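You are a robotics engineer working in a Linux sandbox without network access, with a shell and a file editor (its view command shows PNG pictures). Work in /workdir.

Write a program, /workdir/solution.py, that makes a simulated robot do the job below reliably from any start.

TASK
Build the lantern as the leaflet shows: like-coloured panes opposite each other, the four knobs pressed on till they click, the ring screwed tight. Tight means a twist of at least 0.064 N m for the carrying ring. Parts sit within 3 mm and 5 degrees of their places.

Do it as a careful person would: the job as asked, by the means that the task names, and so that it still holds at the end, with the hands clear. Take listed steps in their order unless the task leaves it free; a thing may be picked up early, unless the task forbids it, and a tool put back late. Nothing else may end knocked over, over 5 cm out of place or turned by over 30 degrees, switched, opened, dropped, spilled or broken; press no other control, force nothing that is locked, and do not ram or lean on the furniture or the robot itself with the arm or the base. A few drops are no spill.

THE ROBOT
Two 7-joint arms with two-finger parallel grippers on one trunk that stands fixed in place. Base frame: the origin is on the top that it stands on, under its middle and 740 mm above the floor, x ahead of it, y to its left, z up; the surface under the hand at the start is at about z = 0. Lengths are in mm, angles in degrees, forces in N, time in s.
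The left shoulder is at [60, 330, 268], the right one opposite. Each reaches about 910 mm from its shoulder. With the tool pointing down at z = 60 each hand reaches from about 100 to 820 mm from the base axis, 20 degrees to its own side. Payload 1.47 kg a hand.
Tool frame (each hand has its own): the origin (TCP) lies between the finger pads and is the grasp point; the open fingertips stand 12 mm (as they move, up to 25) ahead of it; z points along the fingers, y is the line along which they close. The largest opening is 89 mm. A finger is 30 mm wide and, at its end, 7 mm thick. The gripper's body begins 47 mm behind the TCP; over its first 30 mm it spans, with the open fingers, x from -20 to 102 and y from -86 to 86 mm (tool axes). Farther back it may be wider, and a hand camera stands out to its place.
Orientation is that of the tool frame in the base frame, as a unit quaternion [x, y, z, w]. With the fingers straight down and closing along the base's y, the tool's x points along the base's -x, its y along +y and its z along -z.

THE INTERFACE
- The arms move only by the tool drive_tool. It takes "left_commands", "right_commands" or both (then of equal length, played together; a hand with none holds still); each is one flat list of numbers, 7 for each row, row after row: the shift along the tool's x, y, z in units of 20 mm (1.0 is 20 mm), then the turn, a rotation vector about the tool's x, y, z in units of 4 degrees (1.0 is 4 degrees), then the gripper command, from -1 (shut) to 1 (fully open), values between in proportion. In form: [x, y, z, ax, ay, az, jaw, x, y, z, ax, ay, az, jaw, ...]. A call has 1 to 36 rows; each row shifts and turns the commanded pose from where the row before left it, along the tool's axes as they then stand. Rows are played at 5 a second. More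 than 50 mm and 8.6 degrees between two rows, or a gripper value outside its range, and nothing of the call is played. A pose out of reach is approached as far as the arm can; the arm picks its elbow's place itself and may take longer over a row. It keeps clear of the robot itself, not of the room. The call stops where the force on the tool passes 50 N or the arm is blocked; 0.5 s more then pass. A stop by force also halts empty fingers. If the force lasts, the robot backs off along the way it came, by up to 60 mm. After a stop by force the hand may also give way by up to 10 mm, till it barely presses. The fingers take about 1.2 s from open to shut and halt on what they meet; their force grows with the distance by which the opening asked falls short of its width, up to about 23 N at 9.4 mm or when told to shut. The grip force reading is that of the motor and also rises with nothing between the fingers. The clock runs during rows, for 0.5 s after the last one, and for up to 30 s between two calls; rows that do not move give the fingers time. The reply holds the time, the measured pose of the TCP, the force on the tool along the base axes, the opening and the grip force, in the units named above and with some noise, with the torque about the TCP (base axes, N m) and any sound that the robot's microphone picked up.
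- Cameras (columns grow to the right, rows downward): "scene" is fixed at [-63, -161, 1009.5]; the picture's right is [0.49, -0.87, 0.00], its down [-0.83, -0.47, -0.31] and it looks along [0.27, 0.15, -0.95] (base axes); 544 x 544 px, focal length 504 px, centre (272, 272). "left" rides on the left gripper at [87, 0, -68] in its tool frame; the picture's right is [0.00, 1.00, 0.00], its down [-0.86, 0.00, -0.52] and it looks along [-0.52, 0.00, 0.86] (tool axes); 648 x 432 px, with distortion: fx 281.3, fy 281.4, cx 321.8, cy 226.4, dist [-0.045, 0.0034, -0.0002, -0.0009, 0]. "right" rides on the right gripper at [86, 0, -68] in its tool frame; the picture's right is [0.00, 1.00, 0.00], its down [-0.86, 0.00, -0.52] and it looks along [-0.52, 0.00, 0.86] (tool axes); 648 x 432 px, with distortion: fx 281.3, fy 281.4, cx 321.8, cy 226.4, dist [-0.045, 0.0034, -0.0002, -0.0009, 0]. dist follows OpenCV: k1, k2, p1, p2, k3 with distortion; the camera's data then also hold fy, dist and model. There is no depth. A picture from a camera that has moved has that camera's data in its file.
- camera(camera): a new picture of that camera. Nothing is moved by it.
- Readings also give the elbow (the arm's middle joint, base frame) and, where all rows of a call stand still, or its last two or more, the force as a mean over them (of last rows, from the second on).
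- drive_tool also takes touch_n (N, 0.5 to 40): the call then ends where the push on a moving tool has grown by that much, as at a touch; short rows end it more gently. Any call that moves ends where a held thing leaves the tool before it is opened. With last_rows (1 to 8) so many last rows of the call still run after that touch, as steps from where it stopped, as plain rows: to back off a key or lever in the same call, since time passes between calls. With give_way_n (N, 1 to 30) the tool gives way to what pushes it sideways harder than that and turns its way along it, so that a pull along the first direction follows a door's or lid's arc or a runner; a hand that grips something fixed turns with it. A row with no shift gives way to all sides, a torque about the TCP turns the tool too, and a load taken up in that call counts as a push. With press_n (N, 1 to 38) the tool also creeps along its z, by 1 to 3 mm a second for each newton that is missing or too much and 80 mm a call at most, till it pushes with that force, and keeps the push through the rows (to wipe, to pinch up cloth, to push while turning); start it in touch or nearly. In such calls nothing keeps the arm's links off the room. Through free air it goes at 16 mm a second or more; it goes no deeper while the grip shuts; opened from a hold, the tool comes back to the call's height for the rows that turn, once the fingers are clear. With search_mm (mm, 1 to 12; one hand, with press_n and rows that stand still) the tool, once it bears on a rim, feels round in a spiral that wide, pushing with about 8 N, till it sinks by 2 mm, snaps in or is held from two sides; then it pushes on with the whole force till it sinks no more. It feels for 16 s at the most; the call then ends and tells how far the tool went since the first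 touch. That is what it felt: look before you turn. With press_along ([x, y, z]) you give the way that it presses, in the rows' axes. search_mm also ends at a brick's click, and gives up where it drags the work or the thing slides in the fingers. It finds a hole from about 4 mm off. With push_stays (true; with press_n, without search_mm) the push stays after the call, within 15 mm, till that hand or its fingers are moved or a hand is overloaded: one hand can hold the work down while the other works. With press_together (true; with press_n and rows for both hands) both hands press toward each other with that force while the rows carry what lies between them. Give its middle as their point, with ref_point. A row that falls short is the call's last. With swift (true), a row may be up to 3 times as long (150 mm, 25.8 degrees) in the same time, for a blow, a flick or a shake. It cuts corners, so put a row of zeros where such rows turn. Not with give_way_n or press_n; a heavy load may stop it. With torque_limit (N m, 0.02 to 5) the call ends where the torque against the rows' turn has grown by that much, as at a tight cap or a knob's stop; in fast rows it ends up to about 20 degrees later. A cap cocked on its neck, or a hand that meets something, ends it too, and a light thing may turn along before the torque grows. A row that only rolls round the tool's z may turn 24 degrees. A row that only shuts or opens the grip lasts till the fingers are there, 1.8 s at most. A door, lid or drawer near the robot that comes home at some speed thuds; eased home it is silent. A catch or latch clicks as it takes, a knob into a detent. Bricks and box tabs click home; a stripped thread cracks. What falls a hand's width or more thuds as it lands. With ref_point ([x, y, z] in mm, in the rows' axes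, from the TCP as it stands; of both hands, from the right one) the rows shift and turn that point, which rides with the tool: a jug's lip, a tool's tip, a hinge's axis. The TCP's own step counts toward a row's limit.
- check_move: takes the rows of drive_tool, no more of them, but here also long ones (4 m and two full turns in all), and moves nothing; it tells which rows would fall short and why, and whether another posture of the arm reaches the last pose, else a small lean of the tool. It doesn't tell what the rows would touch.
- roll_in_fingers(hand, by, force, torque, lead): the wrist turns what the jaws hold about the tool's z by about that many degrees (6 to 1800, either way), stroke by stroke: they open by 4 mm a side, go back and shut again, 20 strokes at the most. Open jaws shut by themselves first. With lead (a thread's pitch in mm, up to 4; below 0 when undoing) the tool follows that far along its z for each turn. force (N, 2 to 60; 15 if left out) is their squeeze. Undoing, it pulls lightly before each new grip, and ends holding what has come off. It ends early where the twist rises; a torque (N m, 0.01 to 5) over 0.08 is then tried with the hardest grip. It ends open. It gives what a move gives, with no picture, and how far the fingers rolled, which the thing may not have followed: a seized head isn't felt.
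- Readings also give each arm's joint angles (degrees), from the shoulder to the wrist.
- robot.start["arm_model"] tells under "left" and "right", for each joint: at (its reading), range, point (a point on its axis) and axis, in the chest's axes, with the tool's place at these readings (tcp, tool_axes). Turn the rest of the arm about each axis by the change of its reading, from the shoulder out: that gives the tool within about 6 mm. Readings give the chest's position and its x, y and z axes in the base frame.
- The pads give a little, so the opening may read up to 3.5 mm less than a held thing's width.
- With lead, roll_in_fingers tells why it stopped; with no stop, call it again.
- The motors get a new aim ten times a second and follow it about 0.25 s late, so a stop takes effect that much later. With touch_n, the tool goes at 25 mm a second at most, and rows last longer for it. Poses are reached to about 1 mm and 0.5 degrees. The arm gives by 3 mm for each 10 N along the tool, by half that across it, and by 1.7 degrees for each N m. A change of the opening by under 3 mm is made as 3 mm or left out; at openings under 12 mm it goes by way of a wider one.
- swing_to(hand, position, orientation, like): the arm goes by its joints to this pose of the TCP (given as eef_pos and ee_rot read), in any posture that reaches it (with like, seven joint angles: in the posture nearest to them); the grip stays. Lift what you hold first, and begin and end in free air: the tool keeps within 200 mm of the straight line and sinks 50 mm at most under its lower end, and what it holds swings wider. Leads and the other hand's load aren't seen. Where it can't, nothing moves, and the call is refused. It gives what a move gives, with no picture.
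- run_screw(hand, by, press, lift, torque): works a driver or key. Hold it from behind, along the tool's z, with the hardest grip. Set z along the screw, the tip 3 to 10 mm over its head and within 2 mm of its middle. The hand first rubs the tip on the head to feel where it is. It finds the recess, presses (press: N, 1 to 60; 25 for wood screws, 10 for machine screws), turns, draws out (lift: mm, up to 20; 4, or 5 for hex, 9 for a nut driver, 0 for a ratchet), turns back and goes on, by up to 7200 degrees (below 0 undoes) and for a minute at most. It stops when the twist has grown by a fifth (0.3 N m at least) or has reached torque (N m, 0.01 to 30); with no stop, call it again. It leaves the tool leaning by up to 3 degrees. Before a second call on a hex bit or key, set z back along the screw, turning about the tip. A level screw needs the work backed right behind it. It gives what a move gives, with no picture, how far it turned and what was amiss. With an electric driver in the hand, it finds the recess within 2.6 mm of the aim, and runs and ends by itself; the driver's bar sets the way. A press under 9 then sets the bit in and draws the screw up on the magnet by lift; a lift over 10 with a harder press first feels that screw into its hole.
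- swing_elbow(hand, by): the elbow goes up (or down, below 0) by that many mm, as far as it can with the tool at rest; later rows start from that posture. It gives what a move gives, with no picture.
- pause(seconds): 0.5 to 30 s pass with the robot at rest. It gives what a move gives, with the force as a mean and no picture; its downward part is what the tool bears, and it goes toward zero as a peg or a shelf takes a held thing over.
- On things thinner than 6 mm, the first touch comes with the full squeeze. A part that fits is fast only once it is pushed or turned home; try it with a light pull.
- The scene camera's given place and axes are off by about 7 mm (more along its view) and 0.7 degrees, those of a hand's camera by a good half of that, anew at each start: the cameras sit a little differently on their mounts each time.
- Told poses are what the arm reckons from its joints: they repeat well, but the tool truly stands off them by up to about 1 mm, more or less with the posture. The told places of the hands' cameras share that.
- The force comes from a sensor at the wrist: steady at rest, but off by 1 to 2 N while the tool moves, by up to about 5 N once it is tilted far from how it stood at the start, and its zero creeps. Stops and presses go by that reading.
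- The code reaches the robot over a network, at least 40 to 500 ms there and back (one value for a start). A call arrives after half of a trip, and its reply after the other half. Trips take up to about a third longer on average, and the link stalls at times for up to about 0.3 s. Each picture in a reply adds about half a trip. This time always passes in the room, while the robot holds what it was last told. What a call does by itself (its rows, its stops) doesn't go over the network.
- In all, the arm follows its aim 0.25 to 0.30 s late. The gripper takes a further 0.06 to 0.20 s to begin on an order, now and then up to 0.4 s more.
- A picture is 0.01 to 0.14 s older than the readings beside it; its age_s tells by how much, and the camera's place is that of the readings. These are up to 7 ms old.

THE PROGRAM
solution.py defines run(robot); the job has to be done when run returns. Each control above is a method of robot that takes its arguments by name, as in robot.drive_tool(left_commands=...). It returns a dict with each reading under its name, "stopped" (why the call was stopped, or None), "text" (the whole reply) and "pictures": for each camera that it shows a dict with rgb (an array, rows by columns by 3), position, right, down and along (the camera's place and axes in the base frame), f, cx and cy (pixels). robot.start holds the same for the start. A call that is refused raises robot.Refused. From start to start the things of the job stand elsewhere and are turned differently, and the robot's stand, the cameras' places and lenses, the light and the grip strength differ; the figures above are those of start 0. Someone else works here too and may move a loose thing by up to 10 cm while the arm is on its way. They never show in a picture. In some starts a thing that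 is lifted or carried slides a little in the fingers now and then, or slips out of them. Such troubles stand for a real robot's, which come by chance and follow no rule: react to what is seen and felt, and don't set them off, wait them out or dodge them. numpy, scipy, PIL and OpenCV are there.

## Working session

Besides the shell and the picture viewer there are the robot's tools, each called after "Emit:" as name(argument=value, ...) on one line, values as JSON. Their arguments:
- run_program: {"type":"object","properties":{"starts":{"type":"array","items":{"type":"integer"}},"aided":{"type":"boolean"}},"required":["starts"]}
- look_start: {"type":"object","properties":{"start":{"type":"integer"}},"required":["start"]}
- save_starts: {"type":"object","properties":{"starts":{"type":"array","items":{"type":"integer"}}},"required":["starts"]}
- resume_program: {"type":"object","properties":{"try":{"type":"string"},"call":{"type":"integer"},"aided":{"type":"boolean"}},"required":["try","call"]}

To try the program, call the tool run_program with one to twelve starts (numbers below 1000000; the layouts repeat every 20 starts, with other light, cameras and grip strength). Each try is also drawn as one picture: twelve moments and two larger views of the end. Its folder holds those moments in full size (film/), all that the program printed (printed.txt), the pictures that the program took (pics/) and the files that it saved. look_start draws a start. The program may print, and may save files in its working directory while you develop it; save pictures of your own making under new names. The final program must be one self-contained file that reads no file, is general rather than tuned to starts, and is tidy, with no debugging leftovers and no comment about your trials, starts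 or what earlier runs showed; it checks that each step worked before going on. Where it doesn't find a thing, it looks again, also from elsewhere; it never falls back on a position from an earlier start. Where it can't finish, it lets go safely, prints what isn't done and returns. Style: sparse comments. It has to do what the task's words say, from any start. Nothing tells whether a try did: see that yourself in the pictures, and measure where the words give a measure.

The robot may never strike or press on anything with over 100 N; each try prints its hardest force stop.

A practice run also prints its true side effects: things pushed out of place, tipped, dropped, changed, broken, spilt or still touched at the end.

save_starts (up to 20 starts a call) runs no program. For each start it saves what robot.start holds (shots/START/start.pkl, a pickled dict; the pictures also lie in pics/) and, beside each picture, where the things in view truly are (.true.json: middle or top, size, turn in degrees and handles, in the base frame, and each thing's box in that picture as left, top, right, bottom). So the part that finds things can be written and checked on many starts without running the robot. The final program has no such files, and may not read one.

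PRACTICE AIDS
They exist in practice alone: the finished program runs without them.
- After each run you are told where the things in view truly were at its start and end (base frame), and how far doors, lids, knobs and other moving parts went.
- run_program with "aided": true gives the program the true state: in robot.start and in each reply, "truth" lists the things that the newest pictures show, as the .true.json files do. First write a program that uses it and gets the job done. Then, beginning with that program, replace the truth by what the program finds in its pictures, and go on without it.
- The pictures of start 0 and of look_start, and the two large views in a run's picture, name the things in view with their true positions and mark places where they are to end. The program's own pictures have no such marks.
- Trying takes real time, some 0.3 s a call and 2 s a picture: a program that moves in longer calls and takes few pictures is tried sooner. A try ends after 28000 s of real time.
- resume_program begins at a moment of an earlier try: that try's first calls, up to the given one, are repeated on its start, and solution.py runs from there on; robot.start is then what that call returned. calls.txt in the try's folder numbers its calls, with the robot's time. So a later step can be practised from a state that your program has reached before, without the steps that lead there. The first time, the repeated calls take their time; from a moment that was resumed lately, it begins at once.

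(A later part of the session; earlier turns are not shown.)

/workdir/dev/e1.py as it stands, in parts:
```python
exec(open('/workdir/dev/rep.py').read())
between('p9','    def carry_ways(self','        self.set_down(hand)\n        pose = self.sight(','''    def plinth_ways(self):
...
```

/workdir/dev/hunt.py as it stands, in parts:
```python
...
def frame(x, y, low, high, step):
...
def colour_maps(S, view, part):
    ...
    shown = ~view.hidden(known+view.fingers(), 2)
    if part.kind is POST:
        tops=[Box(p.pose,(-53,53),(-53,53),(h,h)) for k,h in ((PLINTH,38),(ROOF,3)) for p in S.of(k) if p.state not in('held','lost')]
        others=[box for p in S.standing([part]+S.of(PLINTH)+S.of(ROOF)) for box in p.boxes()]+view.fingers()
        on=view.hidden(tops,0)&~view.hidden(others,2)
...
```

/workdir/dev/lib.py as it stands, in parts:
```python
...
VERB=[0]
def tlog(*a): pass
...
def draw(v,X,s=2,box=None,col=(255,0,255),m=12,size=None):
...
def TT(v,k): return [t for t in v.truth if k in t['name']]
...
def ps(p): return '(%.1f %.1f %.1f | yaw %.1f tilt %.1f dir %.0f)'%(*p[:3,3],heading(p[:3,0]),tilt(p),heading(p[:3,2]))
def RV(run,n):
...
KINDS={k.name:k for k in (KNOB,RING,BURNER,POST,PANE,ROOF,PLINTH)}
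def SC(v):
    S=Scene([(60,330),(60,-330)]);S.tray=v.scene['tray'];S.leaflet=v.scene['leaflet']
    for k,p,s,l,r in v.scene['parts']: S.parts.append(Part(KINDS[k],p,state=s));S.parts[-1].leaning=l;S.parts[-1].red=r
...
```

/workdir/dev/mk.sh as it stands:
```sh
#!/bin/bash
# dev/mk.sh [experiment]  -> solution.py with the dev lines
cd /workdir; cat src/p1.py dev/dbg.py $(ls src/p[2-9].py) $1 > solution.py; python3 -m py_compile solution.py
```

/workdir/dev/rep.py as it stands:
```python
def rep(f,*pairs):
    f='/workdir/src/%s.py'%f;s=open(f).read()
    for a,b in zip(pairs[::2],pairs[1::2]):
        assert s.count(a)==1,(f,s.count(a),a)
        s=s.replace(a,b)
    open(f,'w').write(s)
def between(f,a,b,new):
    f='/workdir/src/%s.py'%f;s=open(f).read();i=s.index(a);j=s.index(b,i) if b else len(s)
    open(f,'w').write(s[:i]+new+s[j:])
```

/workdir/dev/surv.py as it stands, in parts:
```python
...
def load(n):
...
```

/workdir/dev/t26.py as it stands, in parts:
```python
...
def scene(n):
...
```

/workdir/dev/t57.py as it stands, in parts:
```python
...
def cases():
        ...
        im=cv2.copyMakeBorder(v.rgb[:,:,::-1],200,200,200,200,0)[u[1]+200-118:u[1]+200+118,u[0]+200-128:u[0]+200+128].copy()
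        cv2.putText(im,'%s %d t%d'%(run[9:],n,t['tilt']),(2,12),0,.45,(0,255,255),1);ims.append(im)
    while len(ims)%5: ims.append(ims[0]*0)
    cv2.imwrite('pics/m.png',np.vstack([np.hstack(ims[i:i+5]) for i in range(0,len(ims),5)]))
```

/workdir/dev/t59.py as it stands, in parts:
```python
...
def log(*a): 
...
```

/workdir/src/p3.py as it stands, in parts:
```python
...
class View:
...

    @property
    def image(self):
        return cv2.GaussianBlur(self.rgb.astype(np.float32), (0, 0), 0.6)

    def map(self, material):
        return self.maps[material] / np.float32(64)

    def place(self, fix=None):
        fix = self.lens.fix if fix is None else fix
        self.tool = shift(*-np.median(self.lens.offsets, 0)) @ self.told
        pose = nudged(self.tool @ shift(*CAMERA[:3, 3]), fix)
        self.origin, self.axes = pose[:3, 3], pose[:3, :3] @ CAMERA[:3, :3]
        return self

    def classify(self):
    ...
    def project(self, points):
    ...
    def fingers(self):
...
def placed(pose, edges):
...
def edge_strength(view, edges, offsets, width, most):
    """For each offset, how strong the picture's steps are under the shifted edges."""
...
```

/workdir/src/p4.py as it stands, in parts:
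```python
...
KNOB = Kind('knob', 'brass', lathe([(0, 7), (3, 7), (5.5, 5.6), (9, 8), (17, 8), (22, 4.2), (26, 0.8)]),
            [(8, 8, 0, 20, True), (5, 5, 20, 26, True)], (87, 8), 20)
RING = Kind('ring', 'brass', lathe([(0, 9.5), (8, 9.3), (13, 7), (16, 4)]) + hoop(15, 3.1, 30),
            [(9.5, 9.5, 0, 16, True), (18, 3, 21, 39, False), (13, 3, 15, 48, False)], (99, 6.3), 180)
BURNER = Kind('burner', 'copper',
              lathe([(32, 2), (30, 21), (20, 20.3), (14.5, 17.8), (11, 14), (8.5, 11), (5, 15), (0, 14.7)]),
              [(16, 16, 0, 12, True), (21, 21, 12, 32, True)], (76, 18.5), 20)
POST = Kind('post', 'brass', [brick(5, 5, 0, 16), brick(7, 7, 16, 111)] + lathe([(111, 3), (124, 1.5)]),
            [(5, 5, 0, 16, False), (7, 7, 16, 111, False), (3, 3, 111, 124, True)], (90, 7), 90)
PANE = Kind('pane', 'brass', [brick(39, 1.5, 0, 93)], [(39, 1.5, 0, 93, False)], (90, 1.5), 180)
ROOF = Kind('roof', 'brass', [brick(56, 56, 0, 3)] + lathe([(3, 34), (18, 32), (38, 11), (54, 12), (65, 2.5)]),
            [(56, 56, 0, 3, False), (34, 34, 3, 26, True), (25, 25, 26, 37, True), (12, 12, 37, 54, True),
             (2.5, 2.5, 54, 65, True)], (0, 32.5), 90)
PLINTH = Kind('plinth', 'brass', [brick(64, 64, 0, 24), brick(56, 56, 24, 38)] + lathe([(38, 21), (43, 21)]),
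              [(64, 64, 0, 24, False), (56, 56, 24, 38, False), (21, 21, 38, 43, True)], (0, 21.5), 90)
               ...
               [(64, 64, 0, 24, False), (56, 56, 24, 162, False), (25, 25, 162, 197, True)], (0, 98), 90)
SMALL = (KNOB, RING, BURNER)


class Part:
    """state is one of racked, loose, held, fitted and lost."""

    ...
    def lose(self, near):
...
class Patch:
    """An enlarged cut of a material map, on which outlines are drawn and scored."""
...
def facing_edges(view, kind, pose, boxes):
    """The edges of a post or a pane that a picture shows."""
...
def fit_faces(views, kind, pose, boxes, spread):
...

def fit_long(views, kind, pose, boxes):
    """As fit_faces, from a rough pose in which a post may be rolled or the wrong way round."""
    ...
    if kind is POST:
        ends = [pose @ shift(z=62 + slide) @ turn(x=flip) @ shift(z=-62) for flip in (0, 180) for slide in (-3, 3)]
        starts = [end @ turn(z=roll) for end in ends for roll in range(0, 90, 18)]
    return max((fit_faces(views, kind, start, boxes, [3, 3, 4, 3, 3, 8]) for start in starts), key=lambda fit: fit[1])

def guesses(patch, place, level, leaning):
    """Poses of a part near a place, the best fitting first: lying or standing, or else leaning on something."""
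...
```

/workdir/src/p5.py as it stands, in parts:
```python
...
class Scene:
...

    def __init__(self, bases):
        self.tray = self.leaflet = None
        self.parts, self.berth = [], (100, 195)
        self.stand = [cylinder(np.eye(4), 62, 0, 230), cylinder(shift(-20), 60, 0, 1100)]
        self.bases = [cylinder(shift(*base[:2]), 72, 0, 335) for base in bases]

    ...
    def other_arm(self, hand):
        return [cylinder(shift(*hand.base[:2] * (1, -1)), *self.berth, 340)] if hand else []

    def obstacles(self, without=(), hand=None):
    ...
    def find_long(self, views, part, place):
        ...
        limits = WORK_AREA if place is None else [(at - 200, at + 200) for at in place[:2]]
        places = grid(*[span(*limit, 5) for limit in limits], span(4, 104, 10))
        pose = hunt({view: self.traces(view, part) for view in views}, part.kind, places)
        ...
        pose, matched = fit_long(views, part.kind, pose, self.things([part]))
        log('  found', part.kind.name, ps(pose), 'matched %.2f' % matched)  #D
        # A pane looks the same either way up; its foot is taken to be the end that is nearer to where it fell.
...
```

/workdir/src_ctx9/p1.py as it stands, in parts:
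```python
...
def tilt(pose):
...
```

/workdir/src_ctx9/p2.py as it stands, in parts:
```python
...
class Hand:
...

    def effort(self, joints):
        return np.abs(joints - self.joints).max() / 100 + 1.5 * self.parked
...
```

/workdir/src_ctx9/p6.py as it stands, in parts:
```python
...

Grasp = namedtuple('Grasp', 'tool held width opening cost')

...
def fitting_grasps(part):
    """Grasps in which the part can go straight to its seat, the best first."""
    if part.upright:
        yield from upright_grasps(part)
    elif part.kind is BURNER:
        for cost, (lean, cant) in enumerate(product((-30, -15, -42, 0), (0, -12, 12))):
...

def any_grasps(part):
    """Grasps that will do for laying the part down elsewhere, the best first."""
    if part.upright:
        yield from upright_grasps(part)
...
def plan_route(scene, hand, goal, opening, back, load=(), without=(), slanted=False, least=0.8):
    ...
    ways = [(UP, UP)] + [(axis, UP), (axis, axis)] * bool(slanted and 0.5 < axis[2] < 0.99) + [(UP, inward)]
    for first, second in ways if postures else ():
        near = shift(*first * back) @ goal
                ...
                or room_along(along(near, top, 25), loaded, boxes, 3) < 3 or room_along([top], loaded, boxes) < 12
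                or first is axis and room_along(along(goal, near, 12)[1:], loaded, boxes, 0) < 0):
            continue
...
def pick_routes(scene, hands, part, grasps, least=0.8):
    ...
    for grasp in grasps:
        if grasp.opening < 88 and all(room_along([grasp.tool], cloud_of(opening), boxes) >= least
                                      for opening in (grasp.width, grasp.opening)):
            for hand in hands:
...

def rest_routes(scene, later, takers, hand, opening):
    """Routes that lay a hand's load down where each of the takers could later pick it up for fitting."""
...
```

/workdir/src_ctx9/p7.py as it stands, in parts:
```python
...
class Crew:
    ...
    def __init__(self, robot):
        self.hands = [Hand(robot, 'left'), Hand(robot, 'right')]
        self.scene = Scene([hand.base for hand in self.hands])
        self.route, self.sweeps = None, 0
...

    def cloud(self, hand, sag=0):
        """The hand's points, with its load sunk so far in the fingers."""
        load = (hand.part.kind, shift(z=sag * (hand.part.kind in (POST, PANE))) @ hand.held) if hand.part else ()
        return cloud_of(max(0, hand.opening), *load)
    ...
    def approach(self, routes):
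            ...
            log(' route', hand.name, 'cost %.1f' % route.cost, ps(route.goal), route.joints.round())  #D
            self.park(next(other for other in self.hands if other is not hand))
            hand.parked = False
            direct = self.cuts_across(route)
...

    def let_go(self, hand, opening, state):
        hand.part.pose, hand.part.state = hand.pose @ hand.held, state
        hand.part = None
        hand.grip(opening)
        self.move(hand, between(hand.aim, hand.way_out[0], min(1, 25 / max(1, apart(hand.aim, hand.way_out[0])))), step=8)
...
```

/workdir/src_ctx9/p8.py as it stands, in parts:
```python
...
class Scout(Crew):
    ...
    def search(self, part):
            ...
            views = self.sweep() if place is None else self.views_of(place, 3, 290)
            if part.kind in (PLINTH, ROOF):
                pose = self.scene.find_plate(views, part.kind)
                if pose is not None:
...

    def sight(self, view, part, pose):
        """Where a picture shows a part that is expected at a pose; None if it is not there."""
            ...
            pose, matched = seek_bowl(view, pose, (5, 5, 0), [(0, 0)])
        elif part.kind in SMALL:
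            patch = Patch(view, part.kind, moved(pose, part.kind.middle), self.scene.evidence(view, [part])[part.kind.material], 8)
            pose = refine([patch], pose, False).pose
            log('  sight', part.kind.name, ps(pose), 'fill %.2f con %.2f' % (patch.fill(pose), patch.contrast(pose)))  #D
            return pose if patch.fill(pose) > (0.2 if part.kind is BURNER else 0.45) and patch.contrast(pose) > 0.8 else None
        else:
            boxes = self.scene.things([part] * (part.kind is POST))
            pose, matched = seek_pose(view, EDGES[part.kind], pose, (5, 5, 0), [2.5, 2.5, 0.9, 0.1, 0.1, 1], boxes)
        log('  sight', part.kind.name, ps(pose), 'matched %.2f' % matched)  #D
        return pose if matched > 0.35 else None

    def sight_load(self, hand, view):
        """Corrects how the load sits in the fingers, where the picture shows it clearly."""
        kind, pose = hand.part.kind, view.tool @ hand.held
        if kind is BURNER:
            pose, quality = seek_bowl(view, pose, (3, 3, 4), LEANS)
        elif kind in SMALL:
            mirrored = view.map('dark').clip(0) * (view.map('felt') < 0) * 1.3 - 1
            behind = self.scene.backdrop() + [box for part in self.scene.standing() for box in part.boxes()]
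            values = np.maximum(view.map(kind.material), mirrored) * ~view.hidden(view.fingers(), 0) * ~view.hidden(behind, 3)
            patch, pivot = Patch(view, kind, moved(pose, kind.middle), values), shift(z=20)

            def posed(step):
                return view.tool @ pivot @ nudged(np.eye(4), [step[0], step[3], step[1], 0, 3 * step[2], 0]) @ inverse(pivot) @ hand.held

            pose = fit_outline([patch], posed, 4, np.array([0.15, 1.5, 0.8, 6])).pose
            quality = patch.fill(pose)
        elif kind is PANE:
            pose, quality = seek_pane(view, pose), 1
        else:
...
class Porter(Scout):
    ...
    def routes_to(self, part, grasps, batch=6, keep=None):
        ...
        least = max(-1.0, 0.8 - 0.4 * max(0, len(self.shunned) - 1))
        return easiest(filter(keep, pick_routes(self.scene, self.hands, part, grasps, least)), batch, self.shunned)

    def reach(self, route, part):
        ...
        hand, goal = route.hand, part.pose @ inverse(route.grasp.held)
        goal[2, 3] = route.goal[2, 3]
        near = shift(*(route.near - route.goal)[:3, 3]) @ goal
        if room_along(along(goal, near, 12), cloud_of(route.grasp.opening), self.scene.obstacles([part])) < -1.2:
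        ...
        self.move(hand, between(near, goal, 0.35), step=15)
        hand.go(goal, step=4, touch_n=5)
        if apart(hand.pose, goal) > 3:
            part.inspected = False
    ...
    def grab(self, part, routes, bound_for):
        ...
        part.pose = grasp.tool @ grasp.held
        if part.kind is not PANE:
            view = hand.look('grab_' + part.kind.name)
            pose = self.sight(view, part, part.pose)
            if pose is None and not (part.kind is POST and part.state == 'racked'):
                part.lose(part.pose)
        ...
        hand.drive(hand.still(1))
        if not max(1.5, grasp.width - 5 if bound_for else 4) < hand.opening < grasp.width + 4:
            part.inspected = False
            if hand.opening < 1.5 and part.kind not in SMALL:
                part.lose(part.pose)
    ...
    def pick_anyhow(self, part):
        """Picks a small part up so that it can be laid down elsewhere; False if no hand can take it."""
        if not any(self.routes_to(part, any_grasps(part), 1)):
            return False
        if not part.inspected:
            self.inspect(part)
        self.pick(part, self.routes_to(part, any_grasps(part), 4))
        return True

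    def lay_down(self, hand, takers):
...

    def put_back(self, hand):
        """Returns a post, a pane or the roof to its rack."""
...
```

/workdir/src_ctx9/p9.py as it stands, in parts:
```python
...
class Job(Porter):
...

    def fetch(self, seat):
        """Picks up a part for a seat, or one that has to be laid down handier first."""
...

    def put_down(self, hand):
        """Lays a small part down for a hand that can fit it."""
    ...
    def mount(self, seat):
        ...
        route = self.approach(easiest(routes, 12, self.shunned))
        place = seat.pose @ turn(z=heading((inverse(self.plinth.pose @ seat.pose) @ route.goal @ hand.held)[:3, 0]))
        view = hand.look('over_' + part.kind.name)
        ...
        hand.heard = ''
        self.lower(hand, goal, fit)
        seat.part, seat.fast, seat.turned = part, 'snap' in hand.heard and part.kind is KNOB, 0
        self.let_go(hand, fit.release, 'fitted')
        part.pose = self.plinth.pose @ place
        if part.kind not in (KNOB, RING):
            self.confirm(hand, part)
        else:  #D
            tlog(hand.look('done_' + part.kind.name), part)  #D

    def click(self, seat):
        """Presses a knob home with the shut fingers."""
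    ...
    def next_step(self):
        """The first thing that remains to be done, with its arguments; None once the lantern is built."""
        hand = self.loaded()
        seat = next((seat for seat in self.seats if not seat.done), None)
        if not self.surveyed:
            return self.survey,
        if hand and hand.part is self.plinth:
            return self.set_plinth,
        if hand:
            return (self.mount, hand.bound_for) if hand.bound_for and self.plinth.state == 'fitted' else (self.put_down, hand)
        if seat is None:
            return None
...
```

```bash
cd /workdir && cp -r src src_ctx10 && cat > /tmp/ed1.py <<'EOF'
exec(open('/workdir/dev/rep.py').read())
rep('p2','''    def effort(self, joints):''','''    @property
    def offering(self):
        return self.part is not None and self.part.state == 'offered'

    @property
    def slipping(self):
        """Whether a post or a pane has slid so far that it hangs by its very end."""
        return self.bound_for and self.part.kind in LONG and self.opening < UPRIGHT[self.part.kind][1] - 1

    def boxes(self):
        return gripper_boxes(self.pose, self.opening) + [cylinder(shift(*middle), radius, -radius, radius)
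                                                         for middle, radius in zip(*self.arm.balls(self.joints))]

    def effort(self, joints):''')
rep('p4','SMALL = (KNOB, RING, BURNER)\n','SMALL = (KNOB, RING, BURNER)\nLONG = (POST, PANE)\n',
 'state is one of racked, loose, held, fitted and lost.','state is one of racked, loose, held, offered, fitted and lost.',
 '''        ends = [pose @ shift(z=62 + slide) @ turn(x=flip) @ shift(z=-62) for flip in (0, 180) for slide in (-3, 3)]
''','''        ways = product([180 * (pose[2, 2] < 0)], (-9, -3, 3, 9)) if abs(pose[2, 2]) > 0.7 else product((0, 180), (-3, 3))
        ends = [pose @ shift(z=62 + slide) @ turn(x=flip) @ shift(z=-62) for flip, slide in ways]
''',
 '''def guesses(patch''','''def fit_crosswise(view, kind, held):
    """As fit_faces, for a post or a pane that may have shifted and swung between the fingers."""
    closing = np.abs(held[1, :3])
    starts = [view.tool @ shift(x, 0, z + 20) @ turn(y=swing) @ shift(z=-20) @ held for x, z, swing in grid((0, -4, 4), (0, -3, 3), (0, -6, 6))]
    fits = [fit_faces([view], kind, start, (), np.r_[4 - 3.7 * closing, 0.3 + 4 * closing]) for start in starts]
    return max(fits, key=lambda fit: fit[1])


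def guesses(patch''')
rep('p5','''    def __init__(self, bases):
        self.tray = self.leaflet = None
        self.parts, self.berth = [], (100, 195)''','''    def __init__(self, hands):
        self.tray = self.leaflet = None
        self.hands, self.parts, self.berth = hands, [], (100, 195)''',
'[cylinder(shift(*base[:2]), 72, 0, 335) for base in bases]','[cylinder(shift(*hand.base[:2]), 72, 0, 335) for hand in hands]',
'''        return [cylinder(shift(*hand.base[:2] * (1, -1)), *self.berth, 340)] if hand else []
''','''        """The other arm's shoulder, and all of that arm while it holds a part out."""
        others = [other for other in self.hands if hand and other.name != hand.name]
        return [box for other in others for box in [cylinder(shift(*other.base[:2]), *self.berth, 340)]
                + (other.boxes() if other.offering else [])]
''',
'''span(4, 104, 10))''','''span(4, 104 if place is not None else 164, 10))''')
rep('p6',"'tool held width opening cost')","'tool held width opening cost dig', defaults=[0])",
'''    if part.upright:
        yield from upright_grasps(part)
    elif part.kind is BURNER:''','''    if part.upright or part.kind not in SMALL:
        yield from upright_grasps(part)
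    elif part.kind is BURNER:''',
'''def any_grasps(part):
    """Grasps that will do for laying the part down elsewhere, the best first."""
    if part.upright:''','''def grasps_clash(a, b):
    """Whether two hands would be in each other's way."""
    boxes = gripper_boxes(a.tool, a.width) + gripper_boxes(a.tool, a.opening)
    return any(room_along([b.tool], cloud_of(opening), boxes) < 3 for opening in (b.width, b.opening))


@lru_cache(None)
def crosswise_grasps(kind):
    """Grasps on a post or a pane that stands at the origin; those that leave its top free cost less."""
    model = Part(kind, np.eye(4))
    if kind is POST:
        width, opening, roll, places, depths = 14, 30, 0, (50, 38, 62, 75, 90), (5.5, 2)
    else:
        width, opening, roll, places, depths = 78, 89, 90, (46, 32, 60), (9, 4.5, 0.3)
    ways = [(shift(z=35) @ turn(z=180) @ shift(z=-fingertip(UPRIGHT[kind][1])), *UPRIGHT[kind][1:], 2, 0)]
    for place, depth, angle in product(places, depths, range(-150, 151, 15)):
        sine, cosine = np.abs(np.sin(np.radians(angle))), np.abs(np.cos(np.radians(angle)))
        if sine > 0.45 and (kind is POST or cosine < 0.01 + (depth > 1) * depth / 8):
            tool = flat(0, 0, place, roll) @ turn(y=angle) @ DOWN @ shift(z=(depth - 15.5 * cosine) / sine - fingertip(width))
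            cost = abs(place - places[0]) / 8 + (depths[0] - depth) * 0.8 + 4 * cosine + (angle > 0)
            ways.append((tool, width, opening, cost, 2.7 * (depth < 1)))
    grasps = [Grasp(tool, inverse(tool), *rest) for tool, *rest in ways if room_along([tool], cloud_of(rest[1]), model.boxes()) > 2]
    return [grasp._replace(cost=grasp.cost + 20 * all(grasps_clash(grasp, other) for other in upright_grasps(model))) for grasp in grasps]


def long_grasps(part):
    """Grasps on a fallen post or pane from above, the best first; a post rolls square as the fingers shut on it."""
    grasps = []
    for roll, grasp in product(range(0, 360, 15 if part.kind is POST else 180), crosswise_grasps(part.kind)):
        tool = part.pose @ turn(z=roll) @ grasp.tool
        if tilt(tool) > 125:
            grasps.append(grasp._replace(tool=tool, cost=grasp.cost + (180 - tilt(tool) + abs((roll + 45) % 90 - 45)) / 8))
    return sorted(grasps, key=lambda grasp: grasp.cost)


def any_grasps(part):
    """Grasps that will do for laying the part down elsewhere or for handing it over, the best first."""
    if part.kind in LONG:
        yield from long_grasps(part)
        return
    if part.upright:''',
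'''    for first, second in ways if postures else ():''','''    if load and load[0] in LONG and axis[2] < 0.99:
        ways = [(axis, UP), (axis, inward)]
    for first, second in ways if postures else ():''',
'''[1:], loaded, boxes, 0) < 0):''','''[1:], loaded, boxes) < -2 * (load[0] in LONG)):''',
'''        if grasp.opening < 88 and all(room_along([grasp.tool], cloud_of(opening), boxes) >= least
                                      for opening in (grasp.width, grasp.opening)):''',
'''        if all(room_along([grasp.tool], cloud_of(opening), boxes) >= least for opening in (grasp.width, grasp.opening)):''',
'''def rest_routes(''','''def offer_routes(scene, giver, taker, grasp, site):
    """Routes on which a hand holds its load out, beside the site, for a grasp that is given in the load's frame."""
    kind, own = giver.part.kind, inverse(giver.held)
    level = np.eye(4)
    level[:3, :3] = Rotation.align_vectors((0, -giver.side, 0), own[:3, 2] - grasp.tool[:3, 2])[0].as_matrix()

    def cost(pose):
        axes, (x, y, z) = pose[:3, :3] @ (own + grasp.tool)[:3, 2], moved(pose, kind.middle)
        return 3 * axes[2] - axes[0] + z / 100 + abs(y) / 200 - min(160, length((x, y) - site[:2, 3])) / 50

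    poses = [flat(x, y, z, yaw) @ turn(y=spin) @ level @ shift(*-kind.middle)
             for x, y, z, yaw, spin in product((320, 420), (-140, 0, 140), (230, 310), (0, -25, 25), range(0, 360, 30))]
    for pose in sorted(poses, key=cost)[:150]:
        route = plan_route(scene, giver, pose @ own, giver.opening, 70, (kind, giver.held), least=10)
        joints = route and follow(scene, giver, route.joints, through([route.top, route.near, route.goal], 60))
        if joints is not None:
            there, later = copy(giver), copy(scene)
            there.pose, there.joints, there.part = route.goal, joints, Part(kind, pose, state='offered')
            later.hands, later.parts = [there, taker], scene.parts + [there.part]
            for other in pick_routes(later, [taker], there.part, [grasp._replace(tool=pose @ grasp.tool)], 2):
                yield route._replace(cost=route.cost + other.cost + cost(pose), grasp=grasp)


def rest_routes(''')
rep('p7','Scene([hand.base for hand in self.hands])','Scene(self.hands)',
'''    def cloud(self, hand, sag=0):''','''    def other(self, hand):
        return self.hands[hand is self.hands[0]]

    def cloud(self, hand, sag=0):''',
'(hand.part.kind in (POST, PANE))','(hand.part.kind in LONG)',
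'''            self.park(next(other for other in self.hands if other is not hand))
''','''            if not self.other(hand).offering:
                self.park(self.other(hand))
''',
'''    def let_go(self, hand, opening, state):
        hand.part.pose, hand.part.state = hand.pose @ hand.held, state
        hand.part = None
''','''    def let_go(self, hand, opening, state=None):
        if hand.part and state:
            hand.part.pose, hand.part.state = hand.pose @ hand.held, state
        hand.part = None
''')
between('p8','''            if part.kind in (PLINTH, ROOF):
                pose = self.scene.find_plate(views, part.kind)''','''    def sight(self''','''            if part.kind in SMALL:
                self.scene.take_stock(views)
            else:
                pose = self.scene.find_long(views, part, place) if part.kind in LONG else self.scene.find_plate(views, part.kind)
                if pose is not None:
                    part.locate(pose)
            if part.state != 'lost':
                return

    def inspect(self, part):
        """Finds from two close pictures how a loose part lies."""
        place = part.middle
        views = self.views_of(place, 2)
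        if part.kind in LONG:
            pose, matched = fit_long(views, part.kind, part.pose, self.scene.things([part]))
            log('  inspected', ps(pose), 'matched %.2f' % matched)  #D
            found = Part(part.kind, pose) if matched > 0.3 else None
        else:
            patches = [Patch(view, part.kind, place, self.scene.evidence(view, [part])[part.kind.material]) for view in views]
            found = self.scene.identify(patches, place)
        if found is None:
            part.lose(part.pose)
            raise Failed(f'the {part.kind.name} is no longer where it was')
        part.leaning, part.inspected = found.leaning, True
        part.locate(found.pose)
        tlog(views[-1], part)  #D

''')
rep('p4','''    @property
    def upright(self):''','''    def locate(self, pose):
        self.pose, self.state = pose, 'loose'
        if self.kind in LONG and tilt(pose) < 9 and length(self.middle[:2] - self.home[:2, 3]) < 5 and self.middle[2] < 86 - 18 * (self.kind is PANE):
            self.pose, self.state = self.home, 'racked'

    @property
    def upright(self):''')
rep('p8','''        elif kind is PANE:
            pose, quality''','''        elif kind in LONG and not hand.bound_for:
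            pose, quality = fit_crosswise(view, kind, hand.held)
        elif kind is PANE:
            pose, quality''',
'''        return easiest(filter(keep, pick_routes(self.scene, self.hands, part, grasps, least)), batch, self.shunned)''',
'''        hands = [hand for hand in self.hands if hand.part is None]
        return easiest(filter(keep, pick_routes(self.scene, hands, part, grasps, least)), batch, self.shunned)''',
'''        goal[2, 3] = route.goal[2, 3]
''','''        if part.state != 'offered':
            goal[2, 3] = route.goal[2, 3]
''',
'''        hand.go(goal, step=4, touch_n=5)
        if apart(hand.pose, goal) > 3:''','''        hand.go(goal @ shift(z=route.grasp.dig), step=4, touch_n=5)
        if apart(hand.pose, goal) > 3 + route.grasp.dig:''',
'''        if part.kind is not PANE:
            view = hand.look('grab_' + part.kind.name)
            pose = self.sight(view, part, part.pose)
            if pose is None and not (part.kind is POST and part.state == 'racked'):''',
'''        if part.kind not in LONG or part.kind is POST and bound_for:
            view = hand.look('grab_' + part.kind.name)
            pose = self.sight(view, part, part.pose)
            if pose is None and part.kind is not POST:''',
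'''        if not max(1.5, grasp.width - 5 if bound_for else 4) < hand.opening < grasp.width + 4:
            part.inspected = False
            if hand.opening < 1.5 and part.kind not in SMALL:''',
'''        if not max(1.5, grasp.width - 5 if bound_for or part.kind in LONG else 4) < hand.opening < grasp.width + 4:
            part.inspected = False
            if hand.opening < 1.5 and part.kind not in SMALL and part.state != 'offered':''',
'Picks a small part up so that it can be laid down elsewhere; False if no hand can take it.','Picks a part up so that it can be laid down elsewhere or handed over; False if no hand can take it.',
'''        if not part.inspected:
            self.inspect(part)
        self.pick(part, self.routes_to(part, any_grasps(part), 4))
''','''        if not part.inspected:
            self.inspect(part)
        if part.state == 'loose':
            self.pick(part, self.routes_to(part, any_grasps(part), 4))
''')
between('p8','    def put_back(self, hand):',None,'''    def hand_over(self, giver, seat):
        """Passes a post or a pane to the other hand: by its top if that is free, else so that its top comes free."""
        part, taker = giver.part, self.other(giver)
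        self.sight_load(giver, giver.look('cross_' + part.kind.name))
        own = Grasp(inverse(giver.held), giver.held, giver.opening, min(89, giver.opening + 16), 0)
        by_top = [grasp._replace(cost=3 * abs(grasp.tool[:3, 1] @ own.tool[:3, 1])) for grasp in upright_grasps(Part(part.kind, np.eye(4)))]
        others = [grasp._replace(tool=turn(z=yaw) @ grasp.tool) for grasp in crosswise_grasps(part.kind) if grasp.cost < 4
                  for yaw in range(0, 360, part.kind.period)]
        free = (grasp for grasps in (by_top, others) for grasp in sorted(grasps, key=lambda grasp: grasp.cost) if not grasps_clash(own, grasp))
        routes = (route for grasp in islice(free, 6) for route in islice(offer_routes(self.scene, giver, taker, grasp, self.site), 6))
        route = self.approach(easiest(routes, 12, self.shunned))
        giver.way_out.insert(0, route.near)
        self.move(giver, route.goal, step=15, wait=2)
        self.sight_load(giver, giver.look('offer_' + part.kind.name))
        part.pose, part.state = giver.pose @ giver.held, 'offered'
        grasp = route.grasp._replace(tool=part.pose @ route.grasp.tool)
        self.grab(part, self.routes_to(part, [grasp]), seat if any(route.grasp is other for other in by_top) else None)
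        part.state = 'offered'
        self.let_go(giver, own.opening)

    def separate(self, hand):
        """Takes the empty hand away after a hand-over."""
        self.park(self.other(hand))
        hand.part.state, hand.way_out = 'held', hand.way_out[-1:]

    def put_back(self, hand):
        """Returns a post, a pane or the roof to its rack."""
        part, slipping = hand.part, hand.slipping
        held = shift(z=45 * slipping) @ hand.held
        route = self.approach(easiest(seat_routes(self.scene, hand, part.kind, held, part.home), 4, self.shunned))
        hand.way_out.insert(0, route.near)
        if slipping:
            hand.go(raised(route.goal, -15), step=5, touch_n=3)
        else:
            self.lower(hand, route.goal, FITS[POST])
        self.let_go(hand, FITS[part.kind].release)
        part.lose(part.home)
''')
between('p9','    def fetch(self, seat):','    def put_down(','''    def seat_for(self, part):
        return next(seat for seat in self.seats if seat.kind is part.kind and seat.red == part.red and not seat.filled)

    def fetch(self, seat):
        """Picks up a part of a seat's kind: for fitting if that can be done, else so that it can be made handier."""
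        kind, known = seat.kind, {}

        def routes(part):
            def fits(route):
                key = route.hand, part.red, tuple(np.round(route.grasp.held[:3].ravel() * 3))
                if key not in known:
                    known[key] = self.can_fit(route.hand, route.grasp.held, self.seat_for(part))
                return known[key]

            return self.routes_to(part, fitting_grasps(part), 6, fits)

        for state in ('loose', 'racked') if len(self.shunned) < 3 else ('racked', 'loose'):
            parts = sorted(self.scene.of(kind, state), key=lambda part: not part.inspected)
            options = [(route.cost - 3 * part.inspected + 50 * (part.red != seat.red), index)
                       for index, part in enumerate(parts) for route in islice(routes(part), 1)]
            rough = [part for part in parts if state == 'loose' and kind is not ROOF and not part.inspected]
            if options:
                part = parts[min(options)[1]]
                return self.inspect(part) if part in rough else self.pick(part, routes(part), self.seat_for(part))
            if state == 'loose' and kind is not ROOF and any(map(self.pick_anyhow, parts)):
                return None
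            if rough:
                return self.inspect(rough[0])
        for part in self.scene.of(kind, 'lost')[:1]:
            self.search(part)
        raise Failed(f'no {kind.name} can be taken')

''')
rep('p9','''        place = seat.pose @ turn(z=heading((inverse''','''        if hand.slipping:
            raise Failed(f'the {part.kind.name} is slipping')
        place = seat.pose @ turn(z=heading((inverse''',
'''        self.lower(hand, goal, fit)
        seat.part, seat.fast, seat.turned = part, 'snap' in hand.heard and part.kind is KNOB, 0
        self.let_go(hand, fit.release, 'fitted')
        part.pose = self.plinth.pose @ place
''','''        try:
            self.lower(hand, goal, fit)
        except Failed:
            # A part that slips out now may well drop into its seat; the checks that follow will tell.
            if hand.part:
                raise
        seat.part, seat.fast, seat.turned = part, 'snap' in hand.heard and part.kind is KNOB, 0
        part.pose, part.state = self.plinth.pose @ place, 'fitted'
        self.let_go(hand, fit.release)
''',
'''        if hand:
            return (self.mount, hand.bound_for) if hand.bound_for and self.plinth.state == 'fitted' else (self.put_down, hand)
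''','''        if hand and (hand.offering or hand.slipping):
            return self.separate if hand.offering else self.put_back, hand
        if hand and hand.bound_for and self.plinth.state == 'fitted':
            return self.mount, hand.bound_for
        if hand:
            return (self.put_down, hand) if hand.part.kind in SMALL else (self.hand_over, hand, self.seat_for(hand.part))
''',
'''                hand = self.loaded()
                if hand and (hand.part is self.plinth''','''                hand = self.loaded()
                if hand and hand.offering:
                    self.separate(hand)
                if hand and (hand.part is self.plinth''')
rep('p2','''        return self.bound_for and self.part.kind in LONG and self.opening''','''        return bool(self.bound_for) and self.part.kind in LONG and self.opening''')
EOF
python3 /tmp/ed1.py && sed -i 's/S=Scene(\[(60,330),(60,-330)\])/S=Scene(FAKE)/' dev/lib.py && cat >> dev/lib.py <<'EOF'
class _F:
    offering=False
    def __init__(s,n,y): s.name=n;s.base=np.array([60,y,268.])
FAKE=[_F('left',330),_F('right',-330)]
EOF
grep -n "Scene(" dev/surv.py; bash dev/mk.sh; OMP_NUM_THREADS=1 python3 dev/t59.py post
```

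```text
7:    S=Scene([(60,330),(60,-330)]);S.tray=e['tray'];S.leaflet=e['leaflet'];S.stock_racks();S.parts.append(Part(PLINTH,e['plinth']))
023_start117 33 3.1s d [ 0.19 -0.29 -2.05] tilt 90/90 | close [-1.24  2.51  4.12] tilt 92 0.85
023_start117 43 3.0s d [-0.38  0.37 -1.85] tilt 108/108 | close [-0.43 -0.37 -0.89] tilt 108 0.75
023_start14 29 2.5s d [0.22 0.33 0.79] tilt 90/90 | close [0.56 0.61 0.85] tilt 90 0.71
023_start14 40 2.5s d [-3.54  3.16 -6.46] tilt 4/0 | close [ -3.78   3.13 -11.36] tilt 4 0.40
023_start15 36 2.6s d [-0.21  4.47 -8.33] tilt 19/26 | close [-1.93  1.75  2.75] tilt 19 0.27
023_start15 47 2.6s d [0.19 0.65 0.14] tilt 0/0 | close [-0.06  0.3   0.13] tilt 0 0.55
023_start18 39 2.6s d [-106.26   44.71  -28.8 ] tilt 97/131 | close [-104.27   45.44  -28.95] tilt 85 0.22
023_start19 40 2.7s d [ 1.06 -0.16  0.14] tilt 102/103 | close [ 1.33 -0.76 -0.16] tilt 102 0.74
023_start19 51 3.1s d [-0.2   0.39  0.22] tilt 99/99 | close [-0.69 -0.2   0.07] tilt 99 0.71
023_start20 31 2.6s d [ 0.29 -0.17  1.16] tilt 96/98 | close [-0.61 -0.94  0.64] tilt 97 0.73
023_start20 42 2.7s d [-1.81  0.47  0.37] tilt 108/108 | close [-1.12  0.6   0.29] tilt 108 0.84
023_start21 40 2.6s d [-1.23 -0.11  0.73] tilt 108/108 | close [-1.18  0.13 -0.07] tilt 108 0.67
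023_start21 51 2.7s d [ 0.2  -0.51  0.58] tilt 107/107 | close [-0.59 -0.49  0.94] tilt 106 0.77
023_start25 45 2.9s d [-3.56 -0.11  7.13] tilt 2/0 | close [-3.51 -0.49 -2.23] tilt 1 0.27
023_start25 56 NONE {'name': 'grooved post', 'centre': [349.0, 209.0, 94.0], 'size': [14.0, 14.0, 124.0], 'yaw': -88.0, 'tilt': 0, 'foot_top_z': [32.0, 156.0]}
022_start117 49 NONE {'centre': [304, -72, 57], 'tilt': 90}
```

```bash
cd /workdir && sed -i 's/Scene(\[(60,330),(60,-330)\])/Scene(FAKE)/' dev/surv.py && head -5 dev/surv.py && cat > dev/t60.py <<'EOF'
import sys;sys.path.insert(0,'/workdir/dev')
from lib import *
from t57 import cases
rows=[]
for run,k,n,t in cases():
    if k=='post' and t['tilt']<40:
        ims=[]
        for j in range(5):
            v=RV(run,n+j);c=np.array(t['centre']);X=np.array([c+(0,0,z) for z in (-62,62)])
            u=v.project(c).astype(int);im=draw(v,X,1)
            im=cv2.copyMakeBorder(im,300,300,300,300,0)[u[1]+300-100:u[1]+300+100,u[0]+300-128:u[0]+300+128].copy()
            cv2.putText(im,'%s %d t%d'%(run[9:],n+j,t['tilt']),(2,12),0,.45,(0,255,255),1);ims.append(im)
        rows.append(np.hstack(ims))
cv2.imwrite('pics/m.png',np.vstack(rows))
EOF
python3 dev/t60.py
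```

```text
exec(open('/workdir/dev/lib.py').read())
D=pickle.load(open('/workdir/dev/surv.pkl','rb'))
def load(n):
    e=D[n];d=e['d'];Ls={};V=[LV(d+'/s%d.pkl'%i,Ls) for i in range(4)];C=[LV(f,Ls) for f in sorted(glob.glob(d+'/c*.pkl'))]
    for h in Ls: Ls[h].fix=e['fix'][h]
```

View /workdir/pics/m.png

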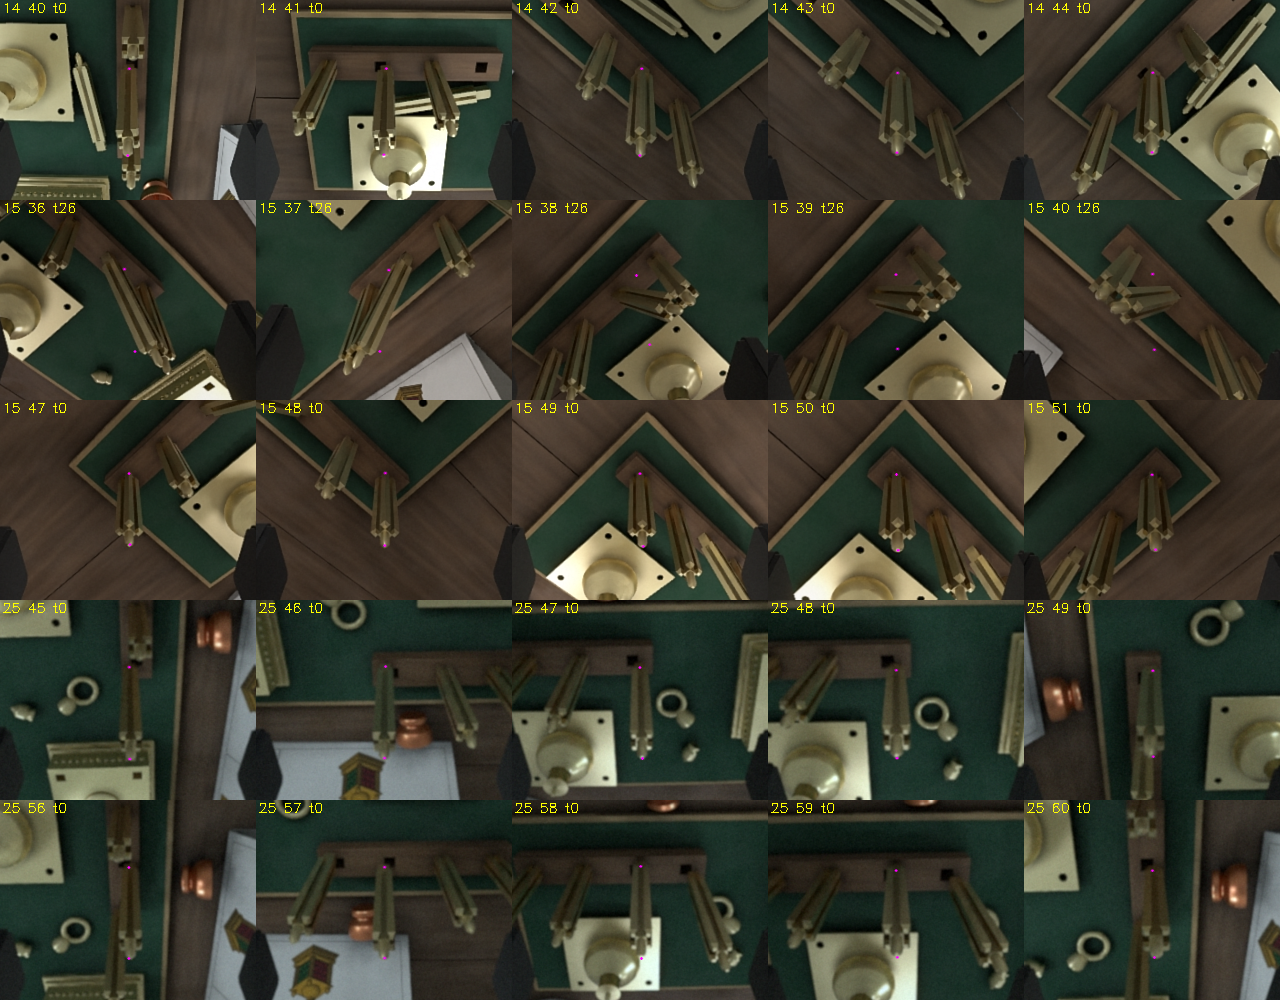

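```bash
cd /workdir && cat > /tmp/ed2.py <<'EOF'
exec(open('/workdir/dev/rep.py').read())
between('p4','def fit_long(','def fit_crosswise','''def seek_standing(views, near, boxes):
    """As fit_faces, for a post that may stand upright near a pose: on the tray, the rack or the plinth, or in a hole."""
    start = flat(*near[:2, 3], 24, heading(near[:3, 0]))
    offsets = grid(span(-20, 20, 1), span(-20, 20, 1), np.array([12, 16, 32, 50]) - 24)
    edges = {view: placed(start, facing_edges(view, POST, start, boxes)) for view in views}
    score = sum(edge_strength(view, edges[view], offsets, 1, 25) for view in views if len(edges[view]))
    start = shift(*offsets[np.argmax(score)]) @ start
    fits = [fit_faces(views, POST, start @ turn(z=roll), boxes, [2, 2, 1, 0.3, 0.3, 8]) for roll in range(0, 90, 15)]
    return max(fits, key=lambda fit: fit[1])


def fit_long(views, kind, pose, boxes):
    """As fit_faces, from a rough pose in which a post may be rolled or the wrong way round."""
    starts, steep = [pose], kind is POST and abs(pose[2, 2]) > 0.7
    if kind is POST:
        ways = product((0, 180), [0], (-3, 3))
        if steep:
            ways = product(np.array([0, -6, 6]) + 180 * (pose[2, 2] < 0), (0, -6, 6), (-5, 3))
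        ends = [pose @ shift(z=62 + slide) @ turn(x=x) @ turn(y=y) @ shift(z=-62) for x, y, slide in ways]
        starts = [end @ turn(z=roll) for end in ends for roll in range(0, 90, 18)]
    fits = [fit_faces(views, kind, start, boxes, [3, 3, 4, 3, 3, 8]) for start in starts]
    return max(fits + [seek_standing(views, pose, boxes)] if steep else fits, key=lambda fit: fit[1])


''')
rep('p5','''        log('  found',''','''        if part.kind is POST:
            pose, matched = max((pose, matched), seek_standing(views, part.pose, self.things([part])), key=lambda fit: fit[1])
        log('  found',''')
EOF
python3 /tmp/ed2.py; OMP_NUM_THREADS=1 python3 dev/t59.py post
```

```text
023_start117 33 3.6s d [ 0.19 -0.29 -2.05] tilt 90/90 | close [-1.24  2.51  4.12] tilt 92 0.85
023_start117 43 3.5s d [-0.38  0.37 -1.85] tilt 108/108 | close [-0.43 -0.37 -0.89] tilt 108 0.75
023_start14 29 3.3s d [0.22 0.33 0.79] tilt 90/90 | close [0.56 0.61 0.85] tilt 90 0.71
023_start14 40 7.7s d [-0.14  0.3   0.47] tilt 0/0 | close [0.18 0.36 0.28] tilt 0 0.60
023_start15 36 9.6s d [-0.05  0.24  1.65] tilt 25/26 | close [-1.13 -2.13  6.26] tilt 25 0.45
023_start15 47 10.7s d [0.17 0.63 0.14] tilt 0/0 | close [-0.05  0.3   0.23] tilt 0 0.58
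023_start18 39 3.3s d [-106.26   44.71  -28.8 ] tilt 97/131 | close [-104.27   45.44  -28.95] tilt 85 0.22
023_start19 40 4.1s d [ 1.06 -0.16  0.14] tilt 102/103 | close [ 1.33 -0.76 -0.16] tilt 102 0.74
023_start19 51 4.0s d [-0.2   0.39  0.22] tilt 99/99 | close [-0.69 -0.2   0.07] tilt 99 0.71
023_start20 31 3.4s d [ 0.29 -0.17  1.16] tilt 96/98 | close [-0.61 -0.94  0.64] tilt 97 0.73
023_start20 42 4.0s d [-1.81  0.47  0.37] tilt 108/108 | close [-1.12  0.6   0.29] tilt 108 0.84
023_start21 40 3.0s d [-1.23 -0.11  0.73] tilt 108/108 | close [-1.18  0.13 -0.07] tilt 108 0.67
023_start21 51 4.2s d [ 0.2  -0.51  0.58] tilt 107/107 | close [-0.59 -0.49  0.94] tilt 106 0.77
023_start25 45 10.9s d [ 0.94  0.08 -0.1 ] tilt 0/0 | close [ 1.28  0.18 -0.58] tilt 0 0.58
023_start25 56 11.9s d [ 1.23 -0.13 -0.68] tilt 0/0 | close [ 1.16  0.31 -0.54] tilt 0 0.49
022_start117 49 NONE {'centre': [304, -72, 57], 'tilt': 90}
```

```bash
cd /workdir && cat > dev/t61.py <<'EOF'
import sys;sys.path.insert(0,'/workdir/dev')
from lib import *
rows=[]
for run,k,n in (('022_start117','post',49),('022_start100','pane',53)):
    vs=[RV(run,n+j) for j in range(3)];S=SC(vs[0]);S.parts=[p for p in S.parts if p.state!='held'];part=S.of(KINDS[k],'lost')[0]
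    print(run,[v.name[-14:] for v in vs],part.middle,[(t['centre'],t.get('tilt')) for t in TT(vs[0],k)],[(t['centre'],t.get('tilt')) for t in TT(vs[2],k)])
    VERB[0]=1;S.find_long(vs,part,part.middle)
    rows.append(np.hstack([v.rgb[60:380,110:540,::-1] for v in vs]))
    rows.append(np.hstack([np.dstack([t[...,0]*0,t[...,1],t[...,0]])[60:380,110:540]*255 for t in [S.traces(v,part) for v in vs]]).astype(np.uint8))
cv2.imwrite('pics/m.png',np.vstack(rows))
EOF
python3 dev/t61.py
```

```text
022_start117 ['7/049_view.pkl', '7/050_view.pkl', '7/051_view.pkl'] [340.85 -71.53  96.  ] [([352.0, 325.0, 78.0], 0), ([304.0, -72.0, 57.0], 90), ([254.0, 14.0, 96.0], 0), ([340.0, 15.0, 96.0], 0)] [([352.0, 325.0, 78.0], 0), ([304.0, -72.0, 57.0], 90), ([254.0, 14.0, 96.0], 0), ([340.0, 15.0, 96.0], 0)]
  found post (343.9 -74.9 49.4 | yaw 9.9 tilt 0.7 dir -166) matched 0.25
022_start100 ['0/053_view.pkl', '0/054_view.pkl', '0/055_view.pkl'] [291.18  98.52 209.4 ] [([247.0, 55.0, 97.0], 1), ([290.0, 134.0, 53.0], 55), ([335.0, 55.0, 97.0], 0), ([321.0, -217.0, 63.0], 3)] [([247.0, 55.0, 97.0], 1), ([290.0, 134.0, 53.0], 55), ([335.0, 55.0, 97.0], 0), ([321.0, -217.0, 63.0], 3)]
  found pane (239.7 145.0 33.4 | yaw 75.7 tilt 107.1 dir -12) matched 0.26
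```

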